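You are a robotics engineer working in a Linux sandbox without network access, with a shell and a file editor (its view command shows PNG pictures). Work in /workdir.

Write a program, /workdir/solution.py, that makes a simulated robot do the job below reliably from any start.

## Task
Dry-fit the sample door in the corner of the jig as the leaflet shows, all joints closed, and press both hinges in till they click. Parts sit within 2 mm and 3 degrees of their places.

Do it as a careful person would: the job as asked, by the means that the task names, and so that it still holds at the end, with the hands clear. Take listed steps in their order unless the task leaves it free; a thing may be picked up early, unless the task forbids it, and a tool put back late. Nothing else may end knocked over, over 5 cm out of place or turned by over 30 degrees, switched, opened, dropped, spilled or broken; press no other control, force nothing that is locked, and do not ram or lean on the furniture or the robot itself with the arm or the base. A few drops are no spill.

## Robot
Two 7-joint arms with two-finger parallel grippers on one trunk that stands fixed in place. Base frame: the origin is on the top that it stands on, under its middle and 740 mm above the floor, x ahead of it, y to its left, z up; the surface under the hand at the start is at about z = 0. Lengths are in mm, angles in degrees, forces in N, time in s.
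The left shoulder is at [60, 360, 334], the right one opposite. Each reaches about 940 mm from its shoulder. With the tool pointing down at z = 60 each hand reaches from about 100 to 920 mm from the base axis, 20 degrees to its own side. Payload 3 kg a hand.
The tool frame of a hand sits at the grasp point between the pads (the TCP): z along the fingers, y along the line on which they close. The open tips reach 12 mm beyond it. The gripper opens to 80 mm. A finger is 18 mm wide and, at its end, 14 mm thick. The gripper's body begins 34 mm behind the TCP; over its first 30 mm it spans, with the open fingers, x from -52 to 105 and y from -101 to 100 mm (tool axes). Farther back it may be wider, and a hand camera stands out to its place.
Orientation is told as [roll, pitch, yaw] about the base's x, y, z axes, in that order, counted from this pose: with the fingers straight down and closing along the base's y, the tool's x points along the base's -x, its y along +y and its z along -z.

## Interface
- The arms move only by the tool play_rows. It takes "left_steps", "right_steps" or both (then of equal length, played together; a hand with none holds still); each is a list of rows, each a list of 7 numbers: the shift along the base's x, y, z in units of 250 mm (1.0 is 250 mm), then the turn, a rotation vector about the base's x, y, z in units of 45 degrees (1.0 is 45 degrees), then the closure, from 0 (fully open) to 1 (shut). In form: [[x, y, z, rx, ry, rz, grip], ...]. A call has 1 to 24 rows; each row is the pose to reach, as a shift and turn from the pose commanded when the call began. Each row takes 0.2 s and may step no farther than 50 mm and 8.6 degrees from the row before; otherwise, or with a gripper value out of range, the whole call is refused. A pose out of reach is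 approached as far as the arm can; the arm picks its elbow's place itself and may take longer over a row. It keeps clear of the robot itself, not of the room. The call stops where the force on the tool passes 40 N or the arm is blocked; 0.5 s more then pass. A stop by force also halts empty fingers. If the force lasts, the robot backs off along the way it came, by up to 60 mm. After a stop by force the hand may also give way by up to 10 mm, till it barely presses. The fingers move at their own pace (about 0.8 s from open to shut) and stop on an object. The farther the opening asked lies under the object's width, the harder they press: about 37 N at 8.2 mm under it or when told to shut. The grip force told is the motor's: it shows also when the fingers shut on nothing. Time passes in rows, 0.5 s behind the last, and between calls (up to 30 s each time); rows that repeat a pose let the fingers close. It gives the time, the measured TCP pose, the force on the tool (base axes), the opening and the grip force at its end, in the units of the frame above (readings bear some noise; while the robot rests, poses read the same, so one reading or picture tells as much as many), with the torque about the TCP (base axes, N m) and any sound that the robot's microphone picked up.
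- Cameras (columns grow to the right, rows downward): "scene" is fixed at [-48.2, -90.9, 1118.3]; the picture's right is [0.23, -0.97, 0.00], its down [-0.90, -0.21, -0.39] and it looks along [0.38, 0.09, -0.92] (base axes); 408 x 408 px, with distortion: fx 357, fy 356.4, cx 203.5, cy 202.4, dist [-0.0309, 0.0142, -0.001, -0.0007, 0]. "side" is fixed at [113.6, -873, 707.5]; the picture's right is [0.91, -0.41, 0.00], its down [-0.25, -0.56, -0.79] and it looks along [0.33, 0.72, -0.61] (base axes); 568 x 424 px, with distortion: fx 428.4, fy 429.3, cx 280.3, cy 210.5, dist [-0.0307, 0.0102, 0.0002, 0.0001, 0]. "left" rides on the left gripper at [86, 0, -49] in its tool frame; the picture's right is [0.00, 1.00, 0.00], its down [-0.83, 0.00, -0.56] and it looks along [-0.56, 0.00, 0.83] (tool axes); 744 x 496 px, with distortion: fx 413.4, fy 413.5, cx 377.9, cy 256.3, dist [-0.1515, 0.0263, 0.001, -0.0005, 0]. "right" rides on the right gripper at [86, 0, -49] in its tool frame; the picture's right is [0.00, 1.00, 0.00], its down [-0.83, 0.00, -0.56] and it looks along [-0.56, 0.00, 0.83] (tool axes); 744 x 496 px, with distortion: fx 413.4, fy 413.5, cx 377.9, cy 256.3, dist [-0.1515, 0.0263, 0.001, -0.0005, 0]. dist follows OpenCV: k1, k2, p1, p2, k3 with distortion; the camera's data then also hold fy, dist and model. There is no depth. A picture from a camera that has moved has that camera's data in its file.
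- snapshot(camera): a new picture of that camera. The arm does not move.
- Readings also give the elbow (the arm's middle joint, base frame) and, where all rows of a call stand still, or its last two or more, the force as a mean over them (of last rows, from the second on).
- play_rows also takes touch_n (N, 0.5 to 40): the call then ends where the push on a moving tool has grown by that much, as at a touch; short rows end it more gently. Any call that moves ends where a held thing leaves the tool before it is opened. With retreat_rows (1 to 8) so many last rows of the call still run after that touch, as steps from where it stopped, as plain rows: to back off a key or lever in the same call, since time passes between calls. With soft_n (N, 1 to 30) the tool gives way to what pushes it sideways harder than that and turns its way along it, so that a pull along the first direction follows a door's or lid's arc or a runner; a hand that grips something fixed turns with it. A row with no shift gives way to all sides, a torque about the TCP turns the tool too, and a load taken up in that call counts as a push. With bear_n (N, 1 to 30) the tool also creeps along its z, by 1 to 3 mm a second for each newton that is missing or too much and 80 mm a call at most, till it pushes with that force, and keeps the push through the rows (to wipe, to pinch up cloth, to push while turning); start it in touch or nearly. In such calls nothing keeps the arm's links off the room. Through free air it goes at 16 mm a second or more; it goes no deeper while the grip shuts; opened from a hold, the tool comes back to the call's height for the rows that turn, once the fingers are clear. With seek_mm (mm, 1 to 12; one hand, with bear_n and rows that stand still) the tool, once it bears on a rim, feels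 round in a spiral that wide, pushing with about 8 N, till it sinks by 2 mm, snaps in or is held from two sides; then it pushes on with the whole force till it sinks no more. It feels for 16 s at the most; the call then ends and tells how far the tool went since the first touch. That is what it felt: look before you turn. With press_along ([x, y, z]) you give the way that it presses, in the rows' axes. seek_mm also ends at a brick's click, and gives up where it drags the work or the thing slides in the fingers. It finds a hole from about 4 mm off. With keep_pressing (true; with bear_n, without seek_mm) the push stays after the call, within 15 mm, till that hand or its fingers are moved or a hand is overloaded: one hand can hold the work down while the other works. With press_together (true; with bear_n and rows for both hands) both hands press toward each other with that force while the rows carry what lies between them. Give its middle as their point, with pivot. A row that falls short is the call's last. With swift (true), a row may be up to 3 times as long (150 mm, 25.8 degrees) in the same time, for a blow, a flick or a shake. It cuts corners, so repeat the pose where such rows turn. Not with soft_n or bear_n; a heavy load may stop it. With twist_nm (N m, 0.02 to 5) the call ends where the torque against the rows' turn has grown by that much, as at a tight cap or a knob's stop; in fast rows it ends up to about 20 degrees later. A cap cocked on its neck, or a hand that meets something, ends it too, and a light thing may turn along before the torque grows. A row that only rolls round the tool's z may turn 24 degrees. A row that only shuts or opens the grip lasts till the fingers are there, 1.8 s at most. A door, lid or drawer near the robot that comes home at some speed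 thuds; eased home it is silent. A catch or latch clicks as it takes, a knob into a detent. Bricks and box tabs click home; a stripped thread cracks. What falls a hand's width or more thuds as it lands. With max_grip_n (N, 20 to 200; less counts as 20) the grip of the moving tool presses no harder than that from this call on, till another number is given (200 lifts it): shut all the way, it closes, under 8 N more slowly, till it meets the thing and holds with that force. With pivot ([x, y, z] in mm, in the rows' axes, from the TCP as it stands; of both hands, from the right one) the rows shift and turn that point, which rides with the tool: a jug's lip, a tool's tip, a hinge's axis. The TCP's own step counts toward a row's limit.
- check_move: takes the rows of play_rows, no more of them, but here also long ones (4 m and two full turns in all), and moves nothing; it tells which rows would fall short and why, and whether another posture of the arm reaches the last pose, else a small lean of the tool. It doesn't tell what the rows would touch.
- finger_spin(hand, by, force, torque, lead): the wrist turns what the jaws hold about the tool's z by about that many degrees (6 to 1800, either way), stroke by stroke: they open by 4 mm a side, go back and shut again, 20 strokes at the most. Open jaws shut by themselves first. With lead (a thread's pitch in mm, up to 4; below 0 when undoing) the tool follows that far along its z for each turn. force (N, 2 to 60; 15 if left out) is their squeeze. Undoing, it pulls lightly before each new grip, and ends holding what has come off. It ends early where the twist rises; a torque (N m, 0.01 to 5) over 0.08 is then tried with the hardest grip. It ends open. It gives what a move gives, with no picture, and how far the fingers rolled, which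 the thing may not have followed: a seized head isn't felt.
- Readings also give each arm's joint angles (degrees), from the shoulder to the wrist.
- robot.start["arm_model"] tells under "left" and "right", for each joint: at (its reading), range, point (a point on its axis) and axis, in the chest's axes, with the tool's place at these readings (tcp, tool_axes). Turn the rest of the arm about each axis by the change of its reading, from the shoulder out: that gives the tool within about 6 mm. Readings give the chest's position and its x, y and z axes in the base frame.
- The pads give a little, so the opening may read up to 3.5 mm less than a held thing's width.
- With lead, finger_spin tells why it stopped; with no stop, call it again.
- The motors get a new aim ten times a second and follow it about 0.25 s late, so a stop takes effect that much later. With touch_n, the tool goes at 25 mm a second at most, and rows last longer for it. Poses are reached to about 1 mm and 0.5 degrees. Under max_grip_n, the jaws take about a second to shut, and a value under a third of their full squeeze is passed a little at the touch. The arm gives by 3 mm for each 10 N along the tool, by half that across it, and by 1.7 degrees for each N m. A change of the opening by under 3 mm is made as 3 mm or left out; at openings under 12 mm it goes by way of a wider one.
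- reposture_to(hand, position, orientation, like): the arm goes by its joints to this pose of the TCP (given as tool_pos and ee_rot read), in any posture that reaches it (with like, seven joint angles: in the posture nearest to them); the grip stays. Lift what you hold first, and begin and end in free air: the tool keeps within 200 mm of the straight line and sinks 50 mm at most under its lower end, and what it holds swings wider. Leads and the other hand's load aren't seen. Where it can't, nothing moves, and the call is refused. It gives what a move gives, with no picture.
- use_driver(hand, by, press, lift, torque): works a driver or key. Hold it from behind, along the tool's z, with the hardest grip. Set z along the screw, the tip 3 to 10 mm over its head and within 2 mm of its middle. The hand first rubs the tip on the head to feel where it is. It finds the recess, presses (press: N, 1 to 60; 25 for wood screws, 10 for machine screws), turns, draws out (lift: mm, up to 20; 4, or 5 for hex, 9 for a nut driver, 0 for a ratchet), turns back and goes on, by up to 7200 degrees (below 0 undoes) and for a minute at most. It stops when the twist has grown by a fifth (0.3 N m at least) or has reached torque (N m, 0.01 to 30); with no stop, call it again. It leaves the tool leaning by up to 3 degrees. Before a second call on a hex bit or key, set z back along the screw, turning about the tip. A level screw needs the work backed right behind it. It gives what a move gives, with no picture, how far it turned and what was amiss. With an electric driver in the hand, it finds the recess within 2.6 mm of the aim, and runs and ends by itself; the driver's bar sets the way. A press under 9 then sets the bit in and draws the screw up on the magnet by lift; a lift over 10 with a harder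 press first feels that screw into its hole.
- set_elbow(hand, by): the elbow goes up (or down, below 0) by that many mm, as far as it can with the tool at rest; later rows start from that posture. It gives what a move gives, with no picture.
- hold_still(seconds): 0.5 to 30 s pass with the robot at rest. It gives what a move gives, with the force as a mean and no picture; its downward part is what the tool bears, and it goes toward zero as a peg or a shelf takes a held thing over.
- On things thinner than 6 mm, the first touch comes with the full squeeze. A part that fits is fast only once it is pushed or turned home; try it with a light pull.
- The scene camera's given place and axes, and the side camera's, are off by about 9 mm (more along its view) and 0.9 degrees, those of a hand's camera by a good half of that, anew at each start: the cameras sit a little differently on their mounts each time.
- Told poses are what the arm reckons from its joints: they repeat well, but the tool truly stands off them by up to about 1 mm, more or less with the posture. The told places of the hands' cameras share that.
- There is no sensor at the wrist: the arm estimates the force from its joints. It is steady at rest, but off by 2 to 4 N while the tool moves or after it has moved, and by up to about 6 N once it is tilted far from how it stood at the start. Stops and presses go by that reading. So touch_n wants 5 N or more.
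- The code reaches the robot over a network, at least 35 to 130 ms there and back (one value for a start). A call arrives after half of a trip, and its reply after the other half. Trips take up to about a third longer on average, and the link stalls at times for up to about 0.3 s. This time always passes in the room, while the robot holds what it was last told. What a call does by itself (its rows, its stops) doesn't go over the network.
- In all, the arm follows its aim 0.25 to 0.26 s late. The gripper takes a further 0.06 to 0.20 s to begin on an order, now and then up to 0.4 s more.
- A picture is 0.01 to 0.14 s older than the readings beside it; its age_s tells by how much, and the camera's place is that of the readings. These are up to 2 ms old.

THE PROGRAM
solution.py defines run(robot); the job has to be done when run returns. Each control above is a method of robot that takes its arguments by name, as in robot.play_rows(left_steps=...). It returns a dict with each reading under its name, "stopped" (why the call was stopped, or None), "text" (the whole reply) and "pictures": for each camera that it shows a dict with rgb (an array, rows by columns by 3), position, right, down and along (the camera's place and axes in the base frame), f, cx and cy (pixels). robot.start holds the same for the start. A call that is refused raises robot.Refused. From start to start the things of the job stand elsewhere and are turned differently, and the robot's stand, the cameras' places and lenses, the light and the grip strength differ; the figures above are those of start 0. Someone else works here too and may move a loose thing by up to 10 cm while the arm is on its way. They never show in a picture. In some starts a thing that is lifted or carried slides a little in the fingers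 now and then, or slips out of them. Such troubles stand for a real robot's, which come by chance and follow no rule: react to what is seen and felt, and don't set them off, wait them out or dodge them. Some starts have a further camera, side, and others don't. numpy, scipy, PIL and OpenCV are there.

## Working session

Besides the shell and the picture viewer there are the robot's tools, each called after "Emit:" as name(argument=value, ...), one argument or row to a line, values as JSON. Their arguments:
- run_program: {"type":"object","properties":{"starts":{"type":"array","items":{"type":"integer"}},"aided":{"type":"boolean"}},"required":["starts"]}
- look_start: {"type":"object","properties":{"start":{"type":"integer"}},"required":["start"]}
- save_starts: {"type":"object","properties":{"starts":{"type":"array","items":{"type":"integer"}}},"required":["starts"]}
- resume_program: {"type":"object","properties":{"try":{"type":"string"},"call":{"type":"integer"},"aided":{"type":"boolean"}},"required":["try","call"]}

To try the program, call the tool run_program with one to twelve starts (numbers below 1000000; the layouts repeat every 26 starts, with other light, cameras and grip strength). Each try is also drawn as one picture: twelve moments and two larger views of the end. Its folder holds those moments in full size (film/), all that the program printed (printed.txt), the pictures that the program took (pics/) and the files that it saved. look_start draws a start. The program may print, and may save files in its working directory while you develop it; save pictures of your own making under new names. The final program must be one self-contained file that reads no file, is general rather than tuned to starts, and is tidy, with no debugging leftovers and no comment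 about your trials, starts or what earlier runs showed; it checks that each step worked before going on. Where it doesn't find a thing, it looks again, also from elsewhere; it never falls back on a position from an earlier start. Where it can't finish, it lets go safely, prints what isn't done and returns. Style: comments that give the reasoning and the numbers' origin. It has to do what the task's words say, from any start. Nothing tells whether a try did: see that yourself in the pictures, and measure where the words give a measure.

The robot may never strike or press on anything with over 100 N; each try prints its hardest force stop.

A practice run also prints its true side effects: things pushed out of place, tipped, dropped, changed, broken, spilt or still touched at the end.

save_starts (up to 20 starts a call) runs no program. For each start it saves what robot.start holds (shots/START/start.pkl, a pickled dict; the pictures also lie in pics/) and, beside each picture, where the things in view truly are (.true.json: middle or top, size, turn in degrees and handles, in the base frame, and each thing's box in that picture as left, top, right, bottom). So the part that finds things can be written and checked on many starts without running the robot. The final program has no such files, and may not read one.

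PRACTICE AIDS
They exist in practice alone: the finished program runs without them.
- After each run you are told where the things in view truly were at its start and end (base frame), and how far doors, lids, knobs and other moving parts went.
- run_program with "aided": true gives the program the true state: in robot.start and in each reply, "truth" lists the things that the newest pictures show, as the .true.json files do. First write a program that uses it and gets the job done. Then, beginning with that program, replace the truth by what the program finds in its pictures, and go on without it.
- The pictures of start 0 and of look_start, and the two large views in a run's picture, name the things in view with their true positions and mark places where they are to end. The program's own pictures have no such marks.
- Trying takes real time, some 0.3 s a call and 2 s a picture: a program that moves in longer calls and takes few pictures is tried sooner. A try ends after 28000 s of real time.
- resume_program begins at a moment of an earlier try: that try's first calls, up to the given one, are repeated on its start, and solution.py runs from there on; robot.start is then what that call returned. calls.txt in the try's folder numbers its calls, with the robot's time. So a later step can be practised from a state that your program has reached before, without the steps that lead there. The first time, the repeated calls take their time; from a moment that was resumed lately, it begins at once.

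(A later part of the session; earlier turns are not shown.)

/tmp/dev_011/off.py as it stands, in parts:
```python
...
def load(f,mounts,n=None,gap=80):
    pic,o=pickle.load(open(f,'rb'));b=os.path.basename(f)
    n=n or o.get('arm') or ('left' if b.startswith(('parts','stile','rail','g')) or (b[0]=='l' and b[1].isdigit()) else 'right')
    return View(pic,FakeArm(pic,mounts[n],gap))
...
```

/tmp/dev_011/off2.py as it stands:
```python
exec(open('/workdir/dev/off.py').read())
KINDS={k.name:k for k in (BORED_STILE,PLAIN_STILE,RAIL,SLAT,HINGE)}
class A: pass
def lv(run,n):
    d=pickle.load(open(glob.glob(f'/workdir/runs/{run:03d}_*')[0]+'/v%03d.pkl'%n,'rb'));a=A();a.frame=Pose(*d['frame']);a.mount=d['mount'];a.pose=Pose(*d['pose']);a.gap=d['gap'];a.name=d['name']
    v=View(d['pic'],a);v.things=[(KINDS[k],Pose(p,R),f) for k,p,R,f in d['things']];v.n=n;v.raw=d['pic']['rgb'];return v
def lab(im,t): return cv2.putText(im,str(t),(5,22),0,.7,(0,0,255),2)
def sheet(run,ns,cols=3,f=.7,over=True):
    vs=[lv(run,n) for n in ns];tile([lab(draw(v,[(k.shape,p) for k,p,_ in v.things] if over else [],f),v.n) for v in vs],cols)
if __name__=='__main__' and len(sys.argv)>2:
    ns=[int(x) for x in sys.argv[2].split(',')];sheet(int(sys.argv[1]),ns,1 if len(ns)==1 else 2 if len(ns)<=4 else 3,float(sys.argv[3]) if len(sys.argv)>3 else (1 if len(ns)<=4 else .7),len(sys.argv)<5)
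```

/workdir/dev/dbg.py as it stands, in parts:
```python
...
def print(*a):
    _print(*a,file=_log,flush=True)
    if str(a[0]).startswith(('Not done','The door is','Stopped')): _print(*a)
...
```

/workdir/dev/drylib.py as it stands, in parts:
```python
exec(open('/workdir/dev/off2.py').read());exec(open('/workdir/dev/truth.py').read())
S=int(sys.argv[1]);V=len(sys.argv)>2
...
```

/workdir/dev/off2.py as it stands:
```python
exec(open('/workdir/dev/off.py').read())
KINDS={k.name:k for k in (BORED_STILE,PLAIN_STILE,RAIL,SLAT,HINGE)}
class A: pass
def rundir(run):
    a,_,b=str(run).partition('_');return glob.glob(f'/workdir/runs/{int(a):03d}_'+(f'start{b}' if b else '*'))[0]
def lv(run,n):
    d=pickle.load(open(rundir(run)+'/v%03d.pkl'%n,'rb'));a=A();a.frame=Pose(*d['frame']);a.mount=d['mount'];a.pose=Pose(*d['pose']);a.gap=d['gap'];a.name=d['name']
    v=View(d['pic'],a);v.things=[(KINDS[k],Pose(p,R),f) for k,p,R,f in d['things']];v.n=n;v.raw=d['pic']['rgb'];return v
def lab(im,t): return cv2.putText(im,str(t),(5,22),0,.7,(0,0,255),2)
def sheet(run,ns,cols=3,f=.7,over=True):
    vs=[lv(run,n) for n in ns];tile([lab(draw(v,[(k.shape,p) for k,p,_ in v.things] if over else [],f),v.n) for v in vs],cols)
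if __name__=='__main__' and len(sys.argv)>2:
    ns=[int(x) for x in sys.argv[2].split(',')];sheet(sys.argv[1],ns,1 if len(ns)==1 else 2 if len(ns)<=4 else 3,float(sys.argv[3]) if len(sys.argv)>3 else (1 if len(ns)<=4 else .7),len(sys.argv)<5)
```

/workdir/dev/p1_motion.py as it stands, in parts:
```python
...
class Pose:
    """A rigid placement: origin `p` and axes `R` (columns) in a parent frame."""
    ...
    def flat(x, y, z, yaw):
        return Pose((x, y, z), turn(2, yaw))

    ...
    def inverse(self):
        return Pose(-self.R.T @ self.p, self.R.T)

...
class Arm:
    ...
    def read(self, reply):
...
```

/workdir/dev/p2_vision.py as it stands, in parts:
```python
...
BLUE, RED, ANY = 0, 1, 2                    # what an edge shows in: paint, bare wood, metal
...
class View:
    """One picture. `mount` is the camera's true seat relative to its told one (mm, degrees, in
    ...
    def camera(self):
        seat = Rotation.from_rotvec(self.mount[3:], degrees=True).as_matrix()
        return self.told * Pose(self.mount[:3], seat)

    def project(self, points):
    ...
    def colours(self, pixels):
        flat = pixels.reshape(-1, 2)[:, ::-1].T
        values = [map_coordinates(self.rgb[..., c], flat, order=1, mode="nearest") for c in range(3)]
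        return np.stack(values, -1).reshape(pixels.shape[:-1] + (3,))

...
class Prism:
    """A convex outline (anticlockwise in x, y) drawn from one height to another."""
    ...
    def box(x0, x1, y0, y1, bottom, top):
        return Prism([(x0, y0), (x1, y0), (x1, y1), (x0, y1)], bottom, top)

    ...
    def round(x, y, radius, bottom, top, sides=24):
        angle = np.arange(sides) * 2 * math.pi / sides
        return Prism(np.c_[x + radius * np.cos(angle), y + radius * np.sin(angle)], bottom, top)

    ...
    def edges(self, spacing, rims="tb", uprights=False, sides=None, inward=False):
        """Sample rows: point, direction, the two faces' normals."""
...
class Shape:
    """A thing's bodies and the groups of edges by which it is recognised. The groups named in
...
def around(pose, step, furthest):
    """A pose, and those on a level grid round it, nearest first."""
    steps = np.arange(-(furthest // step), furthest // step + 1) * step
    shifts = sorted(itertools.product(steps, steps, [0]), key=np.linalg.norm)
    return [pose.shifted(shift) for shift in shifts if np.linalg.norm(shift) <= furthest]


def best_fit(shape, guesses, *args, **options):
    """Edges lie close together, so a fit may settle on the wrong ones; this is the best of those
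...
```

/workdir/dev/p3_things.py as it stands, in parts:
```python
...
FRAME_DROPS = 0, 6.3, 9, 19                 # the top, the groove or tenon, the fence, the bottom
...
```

Emit:
run_program(
  starts=[200,201,202,203,204,205,206,207,208,209,210,211],
)

```text
start 200: the program ran to its end; ended at 1030 s after 697 calls; force stops 0; side effects: none; picture: runs/047_start200/film.png
truly, at the start (base frame, mm): bored stile middle [319.0, 240.0, 10.0], turned -176.0 degrees; door rail middle [272.0, 460.0, 10.0], turned 4.0 degrees; door rail middle [591.0, 367.0, 10.0], turned 103.0 degrees; plain stile middle [350.0, 351.0, 10.0], turned 8.0 degrees; beaded slat middle [220.0, -335.0, 15.0], turned -93.0 degrees; beaded slat middle [290.0, -342.0, 15.0], turned -94.0 degrees; beaded slat middle [360.0, -344.0, 15.0], turned -93.0 degrees; beaded slat middle [429.0, -351.0, 15.0], turned -94.0 degrees; cup hinge middle [597.0, -423.0, 9.0], turned -102.0 degrees; cup hinge middle [656.0, -305.0, 9.0], turned -105.0 degrees; leaflet middle [641.0, -17.0, 133.0], turned -92.0 degrees; line laser switch middle [915.0, 40.0, 273.0], turned to -0.0 degrees (shut 0.0, open 50.0); line laser middle [920.0, 35.0, 211.0], turned -90.0 degrees; toe kick clip middle [495.0, -571.0, 14.0], turned -96.0 degrees; moisture meter power button middle [895.0, -70.0, 191.0], slid to -0.0 (shut 0.0, open 3.0); leg mount middle [387.0, -572.0, 28.0], turned 0.0 degrees
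truly, at the end (base frame, mm): bored stile middle [472.0, 7.0, 22.0], turned -90.0 degrees; door rail middle [372.0, -117.0, 22.0], turned 180.0 degrees; door rail middle [372.0, 131.0, 22.0], turned 0.0 degrees; plain stile middle [272.0, 7.0, 22.0], turned 90.0 degrees; beaded slat middle [314.0, 8.0, 21.0], turned 90.0 degrees; beaded slat middle [354.0, 7.0, 21.0], turned 90.0 degrees; beaded slat middle [394.0, 8.0, 21.0], turned -90.0 degrees; beaded slat middle [434.0, 6.0, 21.0], turned -90.0 degrees; cup hinge middle [479.0, 97.0, 61.0], turned -90.0 degrees; cup hinge middle [479.0, -83.0, 61.0], turned -90.0 degrees; leg mount middle [273.0, -572.0, 28.0], turned 0.0 degrees; leg mount middle [387.0, -572.0, 28.0], turned 0.0 degrees; leg mount middle [273.0, -652.0, 28.0], turned 0.0 degrees; leg mount middle [387.0, -652.0, 28.0], turned 0.0 degrees; drilled board middle [330.0, -612.0, 10.0], turned -90.0 degrees; toe kick clip middle [495.0, -571.0, 14.0], turned -96.0 degrees
truly, parts that move: line laser switch turns from 0 (shut) to 50 (open) degrees: -0 at the start, -0 to -0 on the way, -0 at the end; moisture meter power button slides from 0 (shut) to 3 (open) mm: -0 at the start, -0 to -0 on the way, -0 at the end; palm sander switch turns from 0 (shut) to 50 (open) degrees: -0 at the start, -0 to -0 on the way, -0 at the end; sander pad turns from 0 (shut) to 360 (open) degrees: -0 at the start, -0 to -0 on the way, -0 at the end; laser measure read button slides from 0 (shut) to 3 (open) mm: -0 at the start, -0 to -0 on the way, -0 at the end
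The door is closed and both hinges have clicked in.

start 201: the program ran to its end; ended at 979 s after 653 calls; force stops 0; side effects: none; picture: runs/047_start201/film.png
truly, at the start (base frame, mm): bored stile middle [347.0, 251.0, 10.0], turned -5.0 degrees; door rail middle [257.0, 428.0, 10.0], turned -1.0 degrees; door rail middle [520.0, 450.0, 10.0], turned 2.0 degrees; plain stile middle [419.0, 345.0, 10.0], turned -3.0 degrees; beaded slat middle [246.0, -377.0, 15.0], turned -72.0 degrees; beaded slat middle [313.0, -357.0, 15.0], turned -73.0 degrees; beaded slat middle [379.0, -334.0, 15.0], turned -72.0 degrees; beaded slat middle [447.0, -314.0, 15.0], turned -73.0 degrees; cup hinge middle [594.0, -296.0, 9.0], turned -98.0 degrees; cup hinge middle [647.0, -410.0, 9.0], turned -177.0 degrees; leaflet middle [654.0, 3.0, 133.0], turned -90.0 degrees; slat rest middle [346.0, -345.0, 6.0], turned -72.0 degrees; toe kick clip middle [495.0, -571.0, 14.0], turned -96.0 degrees; leg mount middle [387.0, -572.0, 28.0], turned 0.0 degrees; palm sander switch middle [898.0, -418.0, 223.0], turned to -0.0 degrees (shut 0.0, open 50.0); line laser switch middle [915.0, 40.0, 273.0], turned to -0.0 degrees (shut 0.0, open 50.0)
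truly, at the end (base frame, mm): bored stile middle [472.0, 7.0, 22.0], turned -90.0 degrees; door rail middle [372.0, -118.0, 22.0], turned -180.0 degrees; door rail middle [372.0, 131.0, 22.0], turned 0.0 degrees; plain stile middle [272.0, 7.0, 22.0], turned 90.0 degrees; beaded slat middle [312.0, 6.0, 21.0], turned -90.0 degrees; beaded slat middle [353.0, 6.0, 21.0], turned -89.0 degrees; beaded slat middle [393.0, 7.0, 21.0], turned -90.0 degrees; beaded slat middle [433.0, 7.0, 21.0], turned -90.0 degrees; cup hinge middle [479.0, -83.0, 61.0], turned -90.0 degrees; cup hinge middle [479.0, 97.0, 61.0], turned -90.0 degrees; leg mount middle [387.0, -572.0, 28.0], turned 0.0 degrees; leg mount middle [273.0, -572.0, 28.0], turned 0.0 degrees; leg mount middle [387.0, -652.0, 28.0], turned 0.0 degrees; leg mount middle [273.0, -652.0, 28.0], turned 0.0 degrees; drilled board middle [330.0, -612.0, 10.0], turned -90.0 degrees; toe kick clip middle [495.0, -571.0, 14.0], turned -96.0 degrees
truly, parts that move: palm sander switch turns from 0 (shut) to 50 (open) degrees: -0 at the start, -0 to -0 on the way, -0 at the end; line laser switch turns from 0 (shut) to 50 (open) degrees: -0 at the start, -0 to -0 on the way, -0 at the end; moisture meter power button slides from 0 (shut) to 3 (open) mm: -0 at the start, -0 to -0 on the way, -0 at the end; laser measure read button slides from 0 (shut) to 3 (open) mm: -0 at the start, -0 to -0 on the way, -0 at the end; sander pad turns from 0 (shut) to 360 (open) degrees: -0 at the start, -0 to -0 on the way, -0 at the end
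The door is closed and both hinges have clicked in.

start 202: the program ran to its end; ended at 1046 s after 699 calls; force stops 0; side effects: none; picture: runs/047_start202/film.png
truly, at the start (base frame, mm): bored stile middle [310.0, 336.0, 10.0], turned -1.0 degrees; door rail middle [208.0, 537.0, 10.0], turned -5.0 degrees; door rail middle [405.0, 541.0, 10.0], turned 11.0 degrees; plain stile middle [283.0, 437.0, 10.0], turned 2.0 degrees; beaded slat middle [155.0, -216.0, 15.0], turned -86.0 degrees; beaded slat middle [225.0, -215.0, 15.0], turned -88.0 degrees; beaded slat middle [295.0, -209.0, 15.0], turned -86.0 degrees; beaded slat middle [365.0, -207.0, 15.0], turned -88.0 degrees; cup hinge middle [467.0, -276.0, 9.0], turned 175.0 degrees; cup hinge middle [575.0, -181.0, 9.0], turned -102.0 degrees; battery pack middle [880.0, -280.0, 297.0], turned -130.0 degrees; leaflet middle [604.0, 103.0, 133.0], turned -90.0 degrees; line laser switch middle [865.0, 140.0, 273.0], turned to -0.0 degrees (shut 0.0, open 50.0); palm sander middle [907.0, -247.0, 221.0], turned -130.0 degrees; line laser middle [870.0, 135.0, 211.0], turned -90.0 degrees; moisture meter power button middle [845.0, 30.0, 191.0], slid to -0.0 (shut 0.0, open 3.0)
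truly, at the end (base frame, mm): bored stile middle [422.0, 106.0, 22.0], turned -90.0 degrees; door rail middle [322.0, -18.0, 22.0], turned -180.0 degrees; door rail middle [322.0, 231.0, 22.0], turned 0.0 degrees; plain stile middle [222.0, 107.0, 22.0], turned 90.0 degrees; beaded slat middle [263.0, 107.0, 21.0], turned 90.0 degrees; beaded slat middle [304.0, 108.0, 21.0], turned 90.0 degrees; beaded slat middle [344.0, 108.0, 21.0], turned -90.0 degrees; beaded slat middle [384.0, 107.0, 21.0], turned -90.0 degrees; cup hinge middle [429.0, 196.0, 61.0], turned -91.0 degrees; cup hinge middle [429.0, 16.0, 61.0], turned -90.0 degrees; leg mount middle [337.0, -552.0, 28.0], turned 0.0 degrees; leg mount middle [223.0, -552.0, 28.0], turned 0.0 degrees; leg mount middle [337.0, -472.0, 28.0], turned 0.0 degrees; drilled board middle [280.0, -512.0, 10.0], turned -90.0 degrees; toe kick clip middle [445.0, -553.0, 14.0], turned -82.0 degrees; leg mount middle [223.0, -472.0, 28.0], turned 0.0 degrees
truly, parts that move: line laser switch turns from 0 (shut) to 50 (open) degrees: -0 at the start, -0 to -0 on the way, -0 at the end; moisture meter power button slides from 0 (shut) to 3 (open) mm: -0 at the start, -0 to -0 on the way, -0 at the end; sander pad turns from 0 (shut) to 360 (open) degrees: -0 at the start, -0 to -0 on the way, -0 at the end; laser measure read button slides from 0 (shut) to 3 (open) mm: -0 at the start, -0 to -0 on the way, -0 at the end; palm sander switch turns from 0 (shut) to 50 (open) degrees: -0 at the start, -0 to -0 on the way, -0 at the end
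The door is closed and both hinges have clicked in.

start 203: the program ran to its end; ended at 978 s after 655 calls; force stops 0; side effects: none; picture: runs/047_start203/film.png
truly, at the start (base frame, mm): bored stile middle [350.0, 349.0, 10.0], turned 0.0 degrees; door rail middle [312.0, 529.0, 10.0], turned 9.0 degrees; door rail middle [557.0, 510.0, 10.0], turned 21.0 degrees; plain stile middle [293.0, 428.0, 10.0], turned -1.0 degrees; beaded slat middle [194.0, -265.0, 15.0], turned -80.0 degrees; beaded slat middle [263.0, -255.0, 15.0], turned -81.0 degrees; beaded slat middle [332.0, -241.0, 15.0], turned -80.0 degrees; beaded slat middle [401.0, -231.0, 15.0], turned -81.0 degrees; cup hinge middle [495.0, -147.0, 42.0], turned -70.0 degrees; cup hinge middle [637.0, -265.0, 9.0], turned -154.0 degrees; leaflet middle [654.0, 103.0, 133.0], turned -90.0 degrees; palm sander switch middle [898.0, -318.0, 223.0], turned to -0.0 degrees (shut 0.0, open 50.0); battery pack middle [930.0, -280.0, 297.0], turned -130.0 degrees; palm sander middle [957.0, -247.0, 221.0], turned -130.0 degrees; sander pad middle [930.0, -280.0, 166.0], turned to -0.0 degrees (shut 0.0, open 360.0); line laser switch middle [915.0, 140.0, 273.0], turned to -0.0 degrees (shut 0.0, open 50.0)
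truly, at the end (base frame, mm): bored stile middle [472.0, 107.0, 22.0], turned -90.0 degrees; door rail middle [372.0, -18.0, 22.0], turned 180.0 degrees; door rail middle [372.0, 231.0, 22.0], turned 0.0 degrees; plain stile middle [272.0, 107.0, 22.0], turned 90.0 degrees; beaded slat middle [312.0, 106.0, 21.0], turned 90.0 degrees; beaded slat middle [352.0, 108.0, 21.0], turned 90.0 degrees; beaded slat middle [393.0, 107.0, 21.0], turned -90.0 degrees; beaded slat middle [433.0, 107.0, 21.0], turned 90.0 degrees; cup hinge middle [479.0, 17.0, 61.0], turned -90.0 degrees; cup hinge middle [479.0, 197.0, 61.0], turned -90.0 degrees; leg mount middle [387.0, -552.0, 28.0], turned 0.0 degrees; leg mount middle [273.0, -552.0, 28.0], turned 0.0 degrees; leg mount middle [387.0, -472.0, 28.0], turned 0.0 degrees; leg mount middle [273.0, -472.0, 28.0], turned 0.0 degrees; drilled board middle [330.0, -512.0, 10.0], turned -90.0 degrees; toe kick clip middle [495.0, -553.0, 14.0], turned -82.0 degrees
truly, parts that move: palm sander switch turns from 0 (shut) to 50 (open) degrees: -0 at the start, -0 to -0 on the way, -0 at the end; sander pad turns from 0 (shut) to 360 (open) degrees: -0 at the start, -0 to -0 on the way, -0 at the end; line laser switch turns from 0 (shut) to 50 (open) degrees: -0 at the start, -0 to -0 on the way, -0 at the end; moisture meter power button slides from 0 (shut) to 3 (open) mm: -0 at the start, -0 to -0 on the way, -0 at the end; laser measure read button slides from 0 (shut) to 3 (open) mm: -0 at the start, -0 to -0 on the way, -0 at the end
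The door is closed and both hinges have clicked in.

start 204: the program ran to its end; ended at 961 s after 650 calls; force stops 0; side effects: none; picture: runs/047_start204/film.png
truly, at the start (base frame, mm): bored stile middle [353.0, 350.0, 10.0], turned 1.0 degrees; door rail middle [228.0, 519.0, 10.0], turned -12.0 degrees; door rail middle [414.0, 513.0, 10.0], turned 9.0 degrees; plain stile middle [409.0, 425.0, 10.0], turned 0.0 degrees; beaded slat middle [191.0, -250.0, 15.0], turned -91.0 degrees; beaded slat middle [261.0, -254.0, 15.0], turned -93.0 degrees; beaded slat middle [331.0, -255.0, 15.0], turned -91.0 degrees; beaded slat middle [401.0, -259.0, 15.0], turned -93.0 degrees; cup hinge middle [611.0, -328.0, 9.0], turned 88.0 degrees; cup hinge middle [515.0, -188.0, 9.0], turned 116.0 degrees; leaflet middle [643.0, 101.0, 133.0], turned -90.0 degrees; line laser switch middle [915.0, 140.0, 273.0], turned to -0.0 degrees (shut 0.0, open 50.0); line laser middle [920.0, 135.0, 211.0], turned -90.0 degrees; slat rest middle [296.0, -254.0, 6.0], turned -92.0 degrees; toe kick clip middle [495.0, -471.0, 14.0], turned -96.0 degrees; leg mount middle [387.0, -472.0, 28.0], turned 0.0 degrees
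truly, at the end (base frame, mm): bored stile middle [472.0, 107.0, 22.0], turned -90.0 degrees; door rail middle [372.0, -17.0, 22.0], turned 180.0 degrees; door rail middle [372.0, 231.0, 22.0], turned 0.0 degrees; plain stile middle [272.0, 107.0, 22.0], turned 90.0 degrees; beaded slat middle [314.0, 107.0, 21.0], turned 90.0 degrees; beaded slat middle [354.0, 108.0, 21.0], turned 90.0 degrees; beaded slat middle [394.0, 107.0, 21.0], turned -90.0 degrees; beaded slat middle [434.0, 107.0, 21.0], turned -90.0 degrees; cup hinge middle [479.0, 197.0, 61.0], turned -90.0 degrees; cup hinge middle [479.0, 17.0, 61.0], turned -90.0 degrees; leg mount middle [387.0, -552.0, 28.0], turned 0.0 degrees; leg mount middle [273.0, -552.0, 28.0], turned 0.0 degrees; leg mount middle [387.0, -472.0, 28.0], turned 0.0 degrees; leg mount middle [273.0, -472.0, 28.0], turned 0.0 degrees; drilled board middle [330.0, -512.0, 10.0], turned -90.0 degrees; toe kick clip middle [495.0, -553.0, 14.0], turned -82.0 degrees
truly, parts that move: line laser switch turns from 0 (shut) to 50 (open) degrees: -0 at the start, -0 to -0 on the way, -0 at the end; palm sander switch turns from 0 (shut) to 50 (open) degrees: -0 at the start, -0 to -0 on the way, -0 at the end; sander pad turns from 0 (shut) to 360 (open) degrees: -0 at the start, -0 to -0 on the way, -0 at the end; moisture meter power button slides from 0 (shut) to 3 (open) mm: -0 at the start, -0 to -0 on the way, -0 at the end; laser measure read button slides from 0 (shut) to 3 (open) mm: -0 at the start, -0 to -0 on the way, -0 at the end
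The door is closed and both hinges have clicked in.

start 205: the program ran to its end; ended at 952 s after 640 calls; force stops 0; side effects: none; picture: runs/047_start205/film.png
truly, at the start (base frame, mm): bored stile middle [334.0, 758.0, 10.0], turned 1.0 degrees; door rail middle [175.0, 858.0, 10.0], turned 10.0 degrees; door rail middle [507.0, 951.0, 10.0], turned 0.0 degrees; plain stile middle [432.0, 848.0, 10.0], turned 1.0 degrees; beaded slat middle [206.0, 145.0, 15.0], turned -74.0 degrees; beaded slat middle [274.0, 162.0, 15.0], turned -75.0 degrees; beaded slat middle [341.0, 182.0, 15.0], turned -74.0 degrees; beaded slat middle [409.0, 199.0, 15.0], turned -75.0 degrees; cup hinge middle [521.0, 45.0, 9.0], turned -164.0 degrees; cup hinge middle [608.0, 184.0, 9.0], turned -98.0 degrees; toe kick clip middle [495.0, -71.0, 14.0], turned -96.0 degrees; palm sander switch middle [898.0, 82.0, 223.0], turned to -0.0 degrees (shut 0.0, open 50.0); leg mount middle [387.0, -72.0, 28.0], turned 0.0 degrees; battery pack middle [930.0, 120.0, 297.0], turned -130.0 degrees; toe kick clip middle [495.0, -153.0, 14.0], turned -82.0 degrees; slat rest middle [308.0, 173.0, 6.0], turned -74.0 degrees
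truly, at the end (base frame, mm): bored stile middle [472.0, 507.0, 22.0], turned -90.0 degrees; door rail middle [372.0, 383.0, 22.0], turned 180.0 degrees; door rail middle [372.0, 631.0, 22.0], turned 0.0 degrees; plain stile middle [272.0, 507.0, 22.0], turned 90.0 degrees; beaded slat middle [312.0, 506.0, 21.0], turned 90.0 degrees; beaded slat middle [352.0, 508.0, 21.0], turned 90.0 degrees; beaded slat middle [393.0, 506.0, 21.0], turned 90.0 degrees; beaded slat middle [433.0, 506.0, 21.0], turned 90.0 degrees; cup hinge middle [479.0, 597.0, 61.0], turned -90.0 degrees; cup hinge middle [479.0, 417.0, 61.0], turned -90.0 degrees; cabinet floor panel middle [370.0, -380.0, 10.0], turned -90.0 degrees
truly, parts that move: palm sander switch turns from 0 (shut) to 50 (open) degrees: -0 at the start, -0 to -0 on the way, -0 at the end; moisture meter power button slides from 0 (shut) to 3 (open) mm: -0 at the start, -0 to -0 on the way, -0 at the end; laser measure read button slides from 0 (shut) to 3 (open) mm: -0 at the start, -0 to -0 on the way, -0 at the end; sander pad turns from 0 (shut) to 360 (open) degrees: -0 at the start, -0 to -0 on the way, -0 at the end
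The door is closed and both hinges have clicked in.

start 206: the program ran to its end; ended at 1077 s after 700 calls; force stops 1, the hardest at 40 N; side effects: none; picture: runs/047_start206/film.png
truly, at the start (base frame, mm): bored stile middle [361.0, 247.0, 10.0], turned 1.0 degrees; door rail middle [293.0, 412.0, 10.0], turned 2.0 degrees; door rail middle [477.0, 409.0, 10.0], turned -1.0 degrees; plain stile middle [382.0, 326.0, 10.0], turned 0.0 degrees; beaded slat middle [275.0, -354.0, 15.0], turned -94.0 degrees; beaded slat middle [345.0, -362.0, 15.0], turned -95.0 degrees; beaded slat middle [415.0, -365.0, 15.0], turned -94.0 degrees; beaded slat middle [485.0, -372.0, 15.0], turned -95.0 degrees; cup hinge middle [683.0, -300.0, 9.0], turned 47.0 degrees; cup hinge middle [622.0, -467.0, 9.0], turned -36.0 degrees; leaflet middle [645.0, -6.0, 133.0], turned -89.0 degrees; slat rest middle [380.0, -362.0, 6.0], turned -94.0 degrees; line laser middle [920.0, 35.0, 211.0], turned -90.0 degrees; moisture meter power button middle [895.0, -70.0, 191.0], slid to -0.0 (shut 0.0, open 3.0); leg mount middle [387.0, -572.0, 28.0], turned 0.0 degrees; toe kick clip middle [495.0, -571.0, 14.0], turned -96.0 degrees
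truly, at the end (base frame, mm): bored stile middle [472.0, 7.0, 22.0], turned -90.0 degrees; door rail middle [372.0, -117.0, 22.0], turned 180.0 degrees; door rail middle [373.0, 131.0, 22.0], turned 0.0 degrees; plain stile middle [272.0, 7.0, 22.0], turned 90.0 degrees; beaded slat middle [311.0, 8.0, 21.0], turned 90.0 degrees; beaded slat middle [351.0, 7.0, 21.0], turned -90.0 degrees; beaded slat middle [393.0, 7.0, 21.0], turned -90.0 degrees; beaded slat middle [433.0, 6.0, 21.0], turned -90.0 degrees; cup hinge middle [479.0, -83.0, 61.0], turned -90.0 degrees; cup hinge middle [479.0, 97.0, 61.0], turned -90.0 degrees; leg mount middle [387.0, -572.0, 28.0], turned 0.0 degrees; leg mount middle [273.0, -572.0, 28.0], turned 0.0 degrees; leg mount middle [387.0, -652.0, 28.0], turned 0.0 degrees; leg mount middle [273.0, -652.0, 28.0], turned 0.0 degrees; drilled board middle [330.0, -612.0, 10.0], turned -90.0 degrees; toe kick clip middle [495.0, -571.0, 14.0], turned -96.0 degrees
truly, parts that move: moisture meter power button slides from 0 (shut) to 3 (open) mm: -0 at the start, -0 to -0 on the way, -0 at the end; palm sander switch turns from 0 (shut) to 50 (open) degrees: -0 at the start, -0 to -0 on the way, -0 at the end; laser measure read button slides from 0 (shut) to 3 (open) mm: -0 at the start, -0 to -0 on the way, -0 at the end; sander pad turns from 0 (shut) to 360 (open) degrees: -0 at the start, -0 to -0 on the way, -0 at the end
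The door is closed and both hinges have clicked in.

start 207: the program ran to its end; ended at 985 s after 656 calls; force stops 0; side effects: none; picture: runs/047_start207/film.png
truly, at the start (base frame, mm): bored stile middle [373.0, 340.0, 10.0], turned -3.0 degrees; door rail middle [262.0, 521.0, 10.0], turned 180.0 degrees; door rail middle [570.0, 535.0, 10.0], turned 3.0 degrees; plain stile middle [430.0, 432.0, 10.0], turned 2.0 degrees; beaded slat middle [188.0, -264.0, 15.0], turned -74.0 degrees; beaded slat middle [256.0, -247.0, 15.0], turned -75.0 degrees; beaded slat middle [323.0, -227.0, 15.0], turned -74.0 degrees; beaded slat middle [392.0, -210.0, 15.0], turned -75.0 degrees; cup hinge middle [598.0, -343.0, 9.0], turned 107.0 degrees; cup hinge middle [676.0, -203.0, 9.0], turned -103.0 degrees; leaflet middle [650.0, 111.0, 133.0], turned -89.0 degrees; palm sander switch middle [898.0, -318.0, 223.0], turned to -0.0 degrees (shut 0.0, open 50.0); battery pack middle [930.0, -280.0, 297.0], turned -130.0 degrees; line laser switch middle [915.0, 140.0, 273.0], turned to -0.0 degrees (shut 0.0, open 50.0); moisture meter power button middle [895.0, 30.0, 191.0], slid to -0.0 (shut 0.0, open 3.0); palm sander middle [957.0, -247.0, 221.0], turned -130.0 degrees
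truly, at the end (base frame, mm): bored stile middle [472.0, 107.0, 22.0], turned -90.0 degrees; door rail middle [372.0, -17.0, 22.0], turned -180.0 degrees; door rail middle [372.0, 231.0, 22.0], turned 0.0 degrees; plain stile middle [272.0, 107.0, 22.0], turned 90.0 degrees; beaded slat middle [313.0, 107.0, 21.0], turned 90.0 degrees; beaded slat middle [353.0, 108.0, 21.0], turned 90.0 degrees; beaded slat middle [393.0, 107.0, 21.0], turned -90.0 degrees; beaded slat middle [433.0, 107.0, 21.0], turned -90.0 degrees; cup hinge middle [479.0, 197.0, 61.0], turned -90.0 degrees; cup hinge middle [479.0, 17.0, 61.0], turned -90.0 degrees; leg mount middle [387.0, -552.0, 28.0], turned 0.0 degrees; leg mount middle [273.0, -552.0, 28.0], turned 0.0 degrees; leg mount middle [387.0, -472.0, 28.0], turned 0.0 degrees; leg mount middle [273.0, -472.0, 28.0], turned 0.0 degrees; drilled board middle [330.0, -512.0, 10.0], turned -90.0 degrees; toe kick clip middle [495.0, -553.0, 14.0], turned -82.0 degrees
truly, parts that move: palm sander switch turns from 0 (shut) to 50 (open) degrees: -0 at the start, -0 to -0 on the way, -0 at the end; line laser switch turns from 0 (shut) to 50 (open) degrees: -0 at the start, -0 to -0 on the way, -0 at the end; moisture meter power button slides from 0 (shut) to 3 (open) mm: -0 at the start, -0 to -0 on the way, -0 at the end; sander pad turns from 0 (shut) to 360 (open) degrees: -0 at the start, -0 to -0 on the way, -0 at the end; laser measure read button slides from 0 (shut) to 3 (open) mm: -0 at the start, -0 to -0 on the way, -0 at the end
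The door is closed and both hinges have clicked in.

start 208: the program ran to its end; ended at 914 s after 618 calls; force stops 0; side effects: none; picture: runs/047_start208/film.png
truly, at the start (base frame, mm): bored stile middle [335.0, 184.0, 10.0], turned -1.0 degrees; door rail middle [240.0, 395.0, 10.0], turned -6.0 degrees; door rail middle [460.0, 381.0, 10.0], turned 0.0 degrees; plain stile middle [380.0, 302.0, 10.0], turned 0.0 degrees; beaded slat middle [265.0, -380.0, 15.0], turned -92.0 degrees; beaded slat middle [335.0, -385.0, 15.0], turned -93.0 degrees; beaded slat middle [405.0, -386.0, 15.0], turned -92.0 degrees; beaded slat middle [475.0, -391.0, 15.0], turned -93.0 degrees; cup hinge middle [623.0, -335.0, 9.0], turned -67.0 degrees; cup hinge middle [601.0, -446.0, 9.0], turned 142.0 degrees; leaflet middle [642.0, -50.0, 133.0], turned -90.0 degrees; slat rest middle [370.0, -384.0, 6.0], turned -93.0 degrees; line laser switch middle [915.0, -10.0, 273.0], turned to -0.0 degrees (shut 0.0, open 50.0); line laser middle [920.0, -15.0, 211.0], turned -90.0 degrees; moisture meter power button middle [895.0, -120.0, 191.0], slid to -0.0 (shut 0.0, open 3.0); moisture meter middle [926.0, -120.0, 174.0], turned 0.0 degrees
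truly, at the end (base frame, mm): bored stile middle [472.0, -43.0, 22.0], turned -90.0 degrees; door rail middle [372.0, -167.0, 22.0], turned 180.0 degrees; door rail middle [372.0, 81.0, 22.0], turned 0.0 degrees; plain stile middle [272.0, -43.0, 22.0], turned 90.0 degrees; beaded slat middle [313.0, -43.0, 21.0], turned 90.0 degrees; beaded slat middle [353.0, -42.0, 21.0], turned -90.0 degrees; beaded slat middle [393.0, -43.0, 21.0], turned 90.0 degrees; beaded slat middle [433.0, -43.0, 21.0], turned -90.0 degrees; cup hinge middle [479.0, -133.0, 61.0], turned -90.0 degrees; cup hinge middle [479.0, 47.0, 61.0], turned -90.0 degrees; leg mount middle [273.0, -622.0, 28.0], turned 0.0 degrees; leg mount middle [387.0, -622.0, 28.0], turned 0.0 degrees; leg mount middle [273.0, -702.0, 28.0], turned 0.0 degrees; leg mount middle [387.0, -702.0, 28.0], turned 0.0 degrees; drilled board middle [330.0, -662.0, 10.0], turned -90.0 degrees; toe kick clip middle [495.0, -621.0, 14.0], turned -96.0 degrees
truly, parts that move: line laser switch turns from 0 (shut) to 50 (open) degrees: -0 at the start, -0 to -0 on the way, -0 at the end; moisture meter power button slides from 0 (shut) to 3 (open) mm: -0 at the start, -0 to -0 on the way, -0 at the end; palm sander switch turns from 0 (shut) to 50 (open) degrees: -0 at the start, -0 to -0 on the way, -0 at the end; sander pad turns from 0 (shut) to 360 (open) degrees: -0 at the start, -0 to -0 on the way, -0 at the end; laser measure read button slides from 0 (shut) to 3 (open) mm: -0 at the start, -0 to -0 on the way, -0 at the end
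The door is closed and both hinges have clicked in.

start 209: the program ran to its end; ended at 1042 s after 689 calls; force stops 0; side effects: none; picture: runs/047_start209/film.png
truly, at the start (base frame, mm): bored stile middle [265.0, 252.0, 10.0], turned 7.0 degrees; door rail middle [310.0, 450.0, 10.0], turned 2.0 degrees; door rail middle [548.0, 436.0, 10.0], turned -7.0 degrees; plain stile middle [346.0, 347.0, 10.0], turned -1.0 degrees; beaded slat middle [216.0, -302.0, 15.0], turned -114.0 degrees; beaded slat middle [279.0, -333.0, 15.0], turned -115.0 degrees; beaded slat middle [343.0, -360.0, 15.0], turned -114.0 degrees; beaded slat middle [406.0, -391.0, 15.0], turned -115.0 degrees; cup hinge middle [556.0, -323.0, 9.0], turned 32.0 degrees; cup hinge middle [563.0, -476.0, 9.0], turned 108.0 degrees; leaflet middle [641.0, -24.0, 133.0], turned -93.0 degrees; line laser switch middle [915.0, 40.0, 273.0], turned to -0.0 degrees (shut 0.0, open 50.0); line laser middle [920.0, 35.0, 211.0], turned -90.0 degrees; toe kick clip middle [495.0, -571.0, 14.0], turned -96.0 degrees; moisture meter power button middle [895.0, -70.0, 191.0], slid to -0.0 (shut 0.0, open 3.0); palm sander switch middle [898.0, -418.0, 223.0], turned to -0.0 degrees (shut 0.0, open 50.0)
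truly, at the end (base frame, mm): bored stile middle [472.0, 7.0, 22.0], turned -90.0 degrees; door rail middle [372.0, -117.0, 22.0], turned 180.0 degrees; door rail middle [372.0, 131.0, 22.0], turned 0.0 degrees; plain stile middle [272.0, 7.0, 22.0], turned 90.0 degrees; beaded slat middle [313.0, 8.0, 21.0], turned 90.0 degrees; beaded slat middle [353.0, 8.0, 21.0], turned 90.0 degrees; beaded slat middle [394.0, 7.0, 21.0], turned -90.0 degrees; beaded slat middle [434.0, 7.0, 21.0], turned -90.0 degrees; cup hinge middle [479.0, -83.0, 61.0], turned -90.0 degrees; cup hinge middle [479.0, 97.0, 61.0], turned -90.0 degrees; leg mount middle [387.0, -572.0, 28.0], turned 0.0 degrees; leg mount middle [273.0, -572.0, 28.0], turned 0.0 degrees; leg mount middle [387.0, -652.0, 28.0], turned 0.0 degrees; leg mount middle [273.0, -652.0, 28.0], turned 0.0 degrees; drilled board middle [330.0, -612.0, 10.0], turned -90.0 degrees; toe kick clip middle [495.0, -571.0, 14.0], turned -96.0 degrees
truly, parts that move: line laser switch turns from 0 (shut) to 50 (open) degrees: -0 at the start, -0 to -0 on the way, -0 at the end; moisture meter power button slides from 0 (shut) to 3 (open) mm: -0 at the start, -0 to -0 on the way, -0 at the end; palm sander switch turns from 0 (shut) to 50 (open) degrees: -0 at the start, -0 to -0 on the way, -0 at the end; sander pad turns from 0 (shut) to 360 (open) degrees: -0 at the start, -0 to -0 on the way, -0 at the end; laser measure read button slides from 0 (shut) to 3 (open) mm: -0 at the start, -0 to -0 on the way, -0 at the end
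The door is closed and both hinges have clicked in.

start 210: the program ran to its end; ended at 1129 s after 743 calls; force stops 0; side effects: none; picture: runs/047_start210/film.png
truly, at the start (base frame, mm): bored stile middle [360.0, 254.0, 10.0], turned -7.0 degrees; door rail middle [288.0, 431.0, 10.0], turned 3.0 degrees; door rail middle [564.0, 408.0, 10.0], turned 108.0 degrees; plain stile middle [332.0, 346.0, 10.0], turned -1.0 degrees; beaded slat middle [272.0, -328.0, 15.0], turned -88.0 degrees; beaded slat middle [342.0, -328.0, 15.0], turned -89.0 degrees; beaded slat middle [412.0, -324.0, 15.0], turned -88.0 degrees; beaded slat middle [482.0, -324.0, 15.0], turned -89.0 degrees; cup hinge middle [632.0, -293.0, 9.0], turned -148.0 degrees; cup hinge middle [643.0, -467.0, 9.0], turned 57.0 degrees; leaflet middle [654.0, 3.0, 133.0], turned -90.0 degrees; battery pack middle [930.0, -380.0, 297.0], turned -130.0 degrees; palm sander switch middle [898.0, -418.0, 223.0], turned to -0.0 degrees (shut 0.0, open 50.0); palm sander middle [957.0, -347.0, 221.0], turned -130.0 degrees; sander pad middle [930.0, -380.0, 166.0], turned to -0.0 degrees (shut 0.0, open 360.0); moisture meter power button middle [895.0, -70.0, 191.0], slid to -0.0 (shut 0.0, open 3.0)
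truly, at the end (base frame, mm): bored stile middle [472.0, 7.0, 22.0], turned -90.0 degrees; door rail middle [372.0, -116.0, 22.0], turned -180.0 degrees; door rail middle [372.0, 131.0, 22.0], turned 0.0 degrees; plain stile middle [272.0, 7.0, 22.0], turned 90.0 degrees; beaded slat middle [313.0, 7.0, 21.0], turned 90.0 degrees; beaded slat middle [353.0, 7.0, 21.0], turned -90.0 degrees; beaded slat middle [393.0, 7.0, 21.0], turned -90.0 degrees; beaded slat middle [433.0, 7.0, 21.0], turned -90.0 degrees; cup hinge middle [479.0, -83.0, 61.0], turned -90.0 degrees; cup hinge middle [479.0, 97.0, 61.0], turned -90.0 degrees; leg mount middle [273.0, -572.0, 28.0], turned 0.0 degrees; leg mount middle [387.0, -572.0, 28.0], turned 0.0 degrees; leg mount middle [273.0, -652.0, 28.0], turned 0.0 degrees; leg mount middle [387.0, -652.0, 28.0], turned 0.0 degrees; drilled board middle [330.0, -612.0, 10.0], turned -90.0 degrees; toe kick clip middle [495.0, -571.0, 14.0], turned -96.0 degrees
truly, parts that move: palm sander switch turns from 0 (shut) to 50 (open) degrees: -0 at the start, -0 to -0 on the way, -0 at the end; sander pad turns from 0 (shut) to 360 (open) degrees: -0 at the start, -0 to -0 on the way, -0 at the end; moisture meter power button slides from 0 (shut) to 3 (open) mm: -0 at the start, -0 to -0 on the way, -0 at the end; laser measure read button slides from 0 (shut) to 3 (open) mm: -0 at the start, -0 to -0 on the way, -0 at the end; line laser switch turns from 0 (shut) to 50 (open) degrees: -0 at the start, -0 to -0 on the way, -0 at the end
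The door is closed and both hinges have clicked in.

start 211: the program ran to its end; ended at 969 s after 631 calls; force stops 0; side effects: none; picture: runs/047_start211/film.png
truly, at the start (base frame, mm): bored stile middle [356.0, 350.0, 10.0], turned -1.0 degrees; door rail middle [286.0, 544.0, 10.0], turned 4.0 degrees; door rail middle [498.0, 540.0, 10.0], turned -2.0 degrees; plain stile middle [367.0, 447.0, 10.0], turned -3.0 degrees; beaded slat middle [198.0, -204.0, 15.0], turned -106.0 degrees; beaded slat middle [265.0, -225.0, 15.0], turned -107.0 degrees; beaded slat middle [333.0, -243.0, 15.0], turned -106.0 degrees; beaded slat middle [399.0, -264.0, 15.0], turned -107.0 degrees; cup hinge middle [514.0, -256.0, 9.0], turned -44.0 degrees; cup hinge middle [687.0, -136.0, 9.0], turned -104.0 degrees; leaflet middle [642.0, 150.0, 133.0], turned -90.0 degrees; moisture meter power button middle [895.0, 30.0, 191.0], slid to -0.0 (shut 0.0, open 3.0); battery pack middle [930.0, -280.0, 297.0], turned -130.0 degrees; palm sander switch middle [898.0, -318.0, 223.0], turned to -0.0 degrees (shut 0.0, open 50.0); moisture meter middle [926.0, 30.0, 174.0], turned 0.0 degrees; palm sander middle [957.0, -247.0, 221.0], turned -130.0 degrees
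truly, at the end (base frame, mm): bored stile middle [472.0, 107.0, 22.0], turned -90.0 degrees; door rail middle [372.0, -17.0, 22.0], turned -180.0 degrees; door rail middle [372.0, 231.0, 22.0], turned 0.0 degrees; plain stile middle [272.0, 107.0, 22.0], turned 90.0 degrees; beaded slat middle [313.0, 108.0, 21.0], turned 90.0 degrees; beaded slat middle [353.0, 108.0, 21.0], turned -90.0 degrees; beaded slat middle [393.0, 107.0, 21.0], turned -90.0 degrees; beaded slat middle [433.0, 107.0, 21.0], turned -90.0 degrees; cup hinge middle [479.0, 197.0, 61.0], turned -90.0 degrees; cup hinge middle [479.0, 17.0, 61.0], turned -90.0 degrees; leg mount middle [387.0, -552.0, 28.0], turned 0.0 degrees; leg mount middle [273.0, -552.0, 28.0], turned 0.0 degrees; leg mount middle [387.0, -472.0, 28.0], turned 0.0 degrees; leg mount middle [273.0, -472.0, 28.0], turned 0.0 degrees; drilled board middle [330.0, -512.0, 10.0], turned -90.0 degrees; toe kick clip middle [495.0, -553.0, 14.0], turned -82.0 degrees
truly, parts that move: moisture meter power button slides from 0 (shut) to 3 (open) mm: -0 at the start, -0 to -0 on the way, -0 at the end; palm sander switch turns from 0 (shut) to 50 (open) degrees: -0 at the start, -0 to -0 on the way, -0 at the end; sander pad turns from 0 (shut) to 360 (open) degrees: -0 at the start, -0 to -0 on the way, -0 at the end; laser measure read button slides from 0 (shut) to 3 (open) mm: -0 at the start, -0 to -0 on the way, -0 at the end
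The door is closed and both hinges have clicked in.
```

```bash
cd /workdir; ls runs/047_start200/pics | tail -3; f=$(ls runs/047_start200/pics/*.json | tail -1); head -c 600 $f; echo; sed -n 21,40p dev/off.py | cut -c1-200
```

```text
735_left.png
749_right.json
749_right.png
{"position": [461.9, 4.4, 300.3], "right": [0.0003, -1.0, -0.001], "down": [-0.9494, -0.0006, 0.314], "along": [-0.314, 0.0008, -0.9494], "f": 413.4, "cx": 377.9, "cy": 256.3, "fy": 413.5, "dist": [-0.1515, 0.0263, 0.001, -0.0005, 0], "model": "radial", "age_s": 0.032}
    return np.ascontiguousarray(im[::-1,::-1,::-1])
def tile(ims,cols,out='/tmp/l.png'):
    ims=list(ims)+[ims[0]*0]*(-len(ims)%cols);cv2.imwrite(out,np.vstack([np.hstack(ims[i:i+cols]) for i in range(0,len(ims),cols)]))
```

View /workdir/runs/047_start200/film.png

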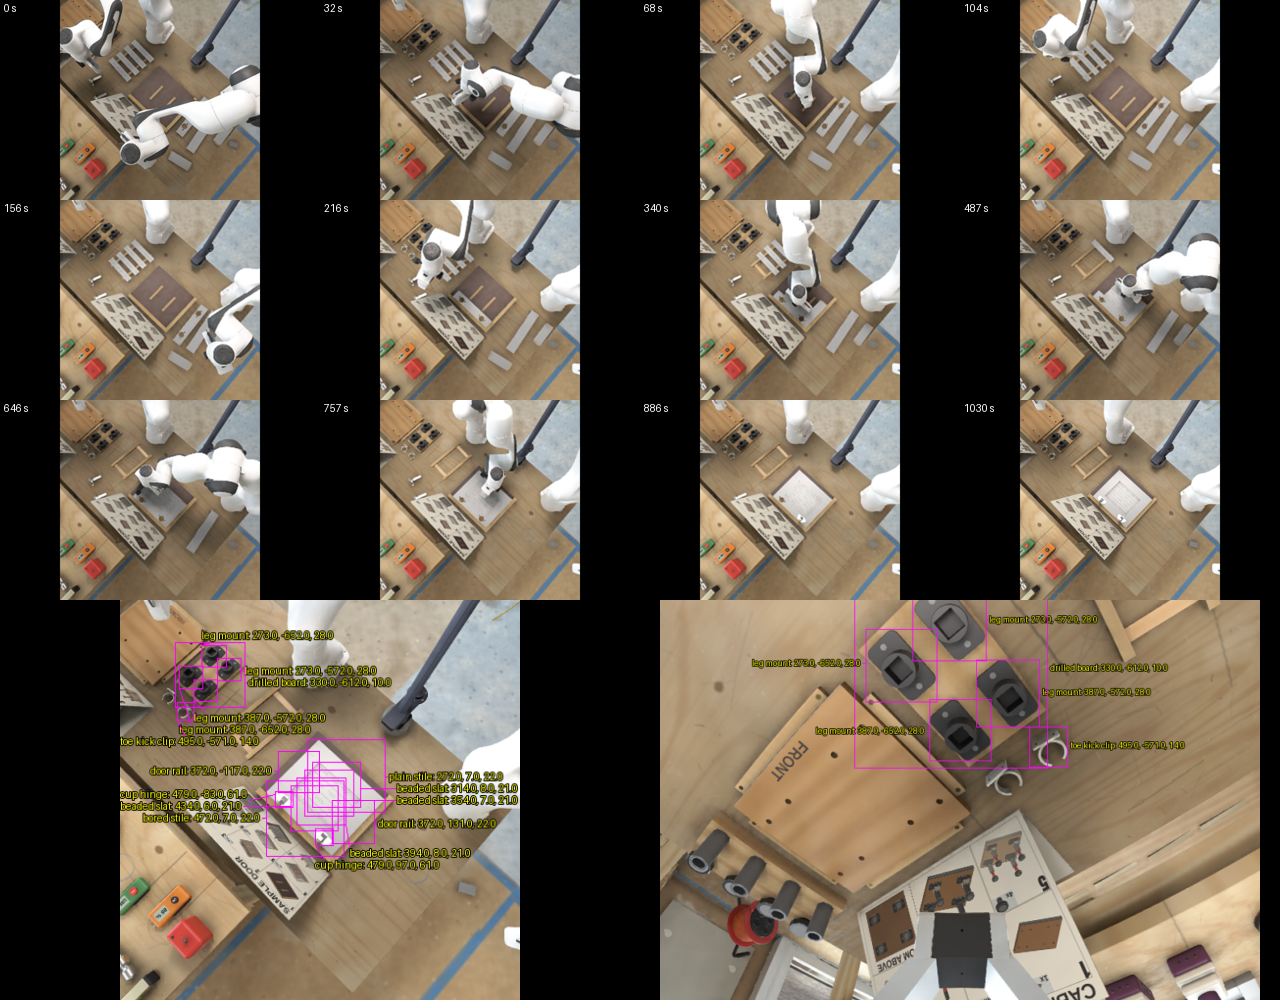

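```bash
cd /workdir; cat > /tmp/t_slat.py <<'E'
exec(open('/workdir/dev/off2.py').read())
from PIL import Image
from scipy.ndimage import gaussian_filter1d as gf
Y={200:160,201:160,202:260,203:260,204:260,205:660,206:160,207:260,208:110,209:160,210:160,211:260}
body=Prism.box(-128.5,128.5,-152.5,152.5,-19,0)
DOOR=Shape(BLUE,[body],[body.edges(4,'t',sides=(s,)) for s in range(4)],drops=FRAME_DROPS)
ims=[]
for S,y in Y.items():
    f=sorted(glob.glob(f'/workdir/runs/047_start{S}/pics/*.json'),key=lambda s:int(os.path.basename(s).split('_')[0]))[-1]
    pic=json.load(open(f));pic['rgb']=np.array(Image.open(f[:-4]+'png').convert('RGB'));v=View(pic)
    p0=Pose.flat((450.5 if S==202 else 500.5)-128.5,y-153,31,180)
    fit=best_fit(DOOR,around(p0,5,10),[v],(20,20,20,2,2,5),reaches=(14,9,5,3,2,2))
    xs=np.arange(-80,80,.1);ys=np.arange(-60,60,1.)
    g=np.stack(np.meshgrid(xs,ys,[-6.4],indexing='ij'),-1)[:,:,0]
    im=v.colours(v.project(fit.pose(g))).mean(-1);prof=im.mean(1);d=gf(prof,5)-gf(prof,30)
    mins=[i for i in range(1,len(d)-1) if d[i]<d[i-1] and d[i]<d[i+1] and d[i]<-1.2 and abs(xs[i])<66]
    print(S,'s%.2f'%fit.share,fit.pose.inverse()(v.camera.p).round(),xs[mins].round(1).tolist())
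    if S in(200,203): ims.append(cv2.resize(np.clip((im.T-im.mean())*4+128,0,255).astype(np.uint8),(1200,160)))
cv2.imwrite('/tmp/l.png',np.vstack(ims))
E
python3 /tmp/t_slat.py
```

```text
200 s0.85 [-92.   3. 277.] [-64.4, -58.3, -41.5, -24.4, -18.3, -1.4, 15.7, 21.7, 38.3, 55.6, 61.7]
201 s0.86 [ 93.   8. 274.] [-63.7, -57.6, -40.3, -23.5, -17.4, -0.1, 16.7, 22.7, 40.0, 57.3, 63.3]
202 s0.84 [ 89.   0. 270.] [-63.9, -57.9, -40.7, -23.9, -17.9, -0.6, 16.1, 22.2, 39.2, 56.1, 62.1]
203 s0.88 [ 90.   5. 270.] [-63.5, -57.5, -40.4, -23.4, -17.3, 0.2, 17.2, 23.3, 40.4, 57.5, 63.5]
204 s0.84 [-91.   6. 273.] [-64.4, -58.3, -41.5, -24.3, -18.3, -1.4, 15.7, 21.8, 38.6, 55.9, 61.9]
205 s0.88 [ 89.   3. 272.] [-63.4, -57.4, -40.1, -23.2, -17.1, 0.2, 17.4, 23.4, 40.6, 57.7, 63.8]
206 s0.81 [-87.   3. 268.] [-63.7, -57.7, -40.5, -23.5, -17.4, 0.6, 18.5, 24.5, 41.3, 58.5, 64.5]
207 s0.89 [ 86.  -0. 257.] [-63.2, -57.2, -40.0, -23.2, -17.2, 0.1, 16.9, 23.0, 40.1, 57.0, 63.0]
208 s0.90 [ 90.   2. 258.] [-63.8, -57.8, -40.8, -23.8, -17.8, -0.7, 16.3, 22.3, 39.4, 56.3, 62.4]
209 s0.88 [ 85.   1. 271.] [-64.4, -58.4, -41.3, -24.5, -18.4, -1.1, 15.9, 22.0, 39.3, 56.6, 62.7]
210 s0.78 [-83.   5. 271.] [-63.1, -57.1, -40.1, -23.0, -17.0, -0.1, 16.9, 23.0, 39.8, 57.0, 63.1]
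211 s0.84 [-92.  -0. 274.] [-63.7, -57.6, -40.5, -23.4, -17.4, -0.5, 16.7, 22.7, 39.6, 56.7, 62.8]
```

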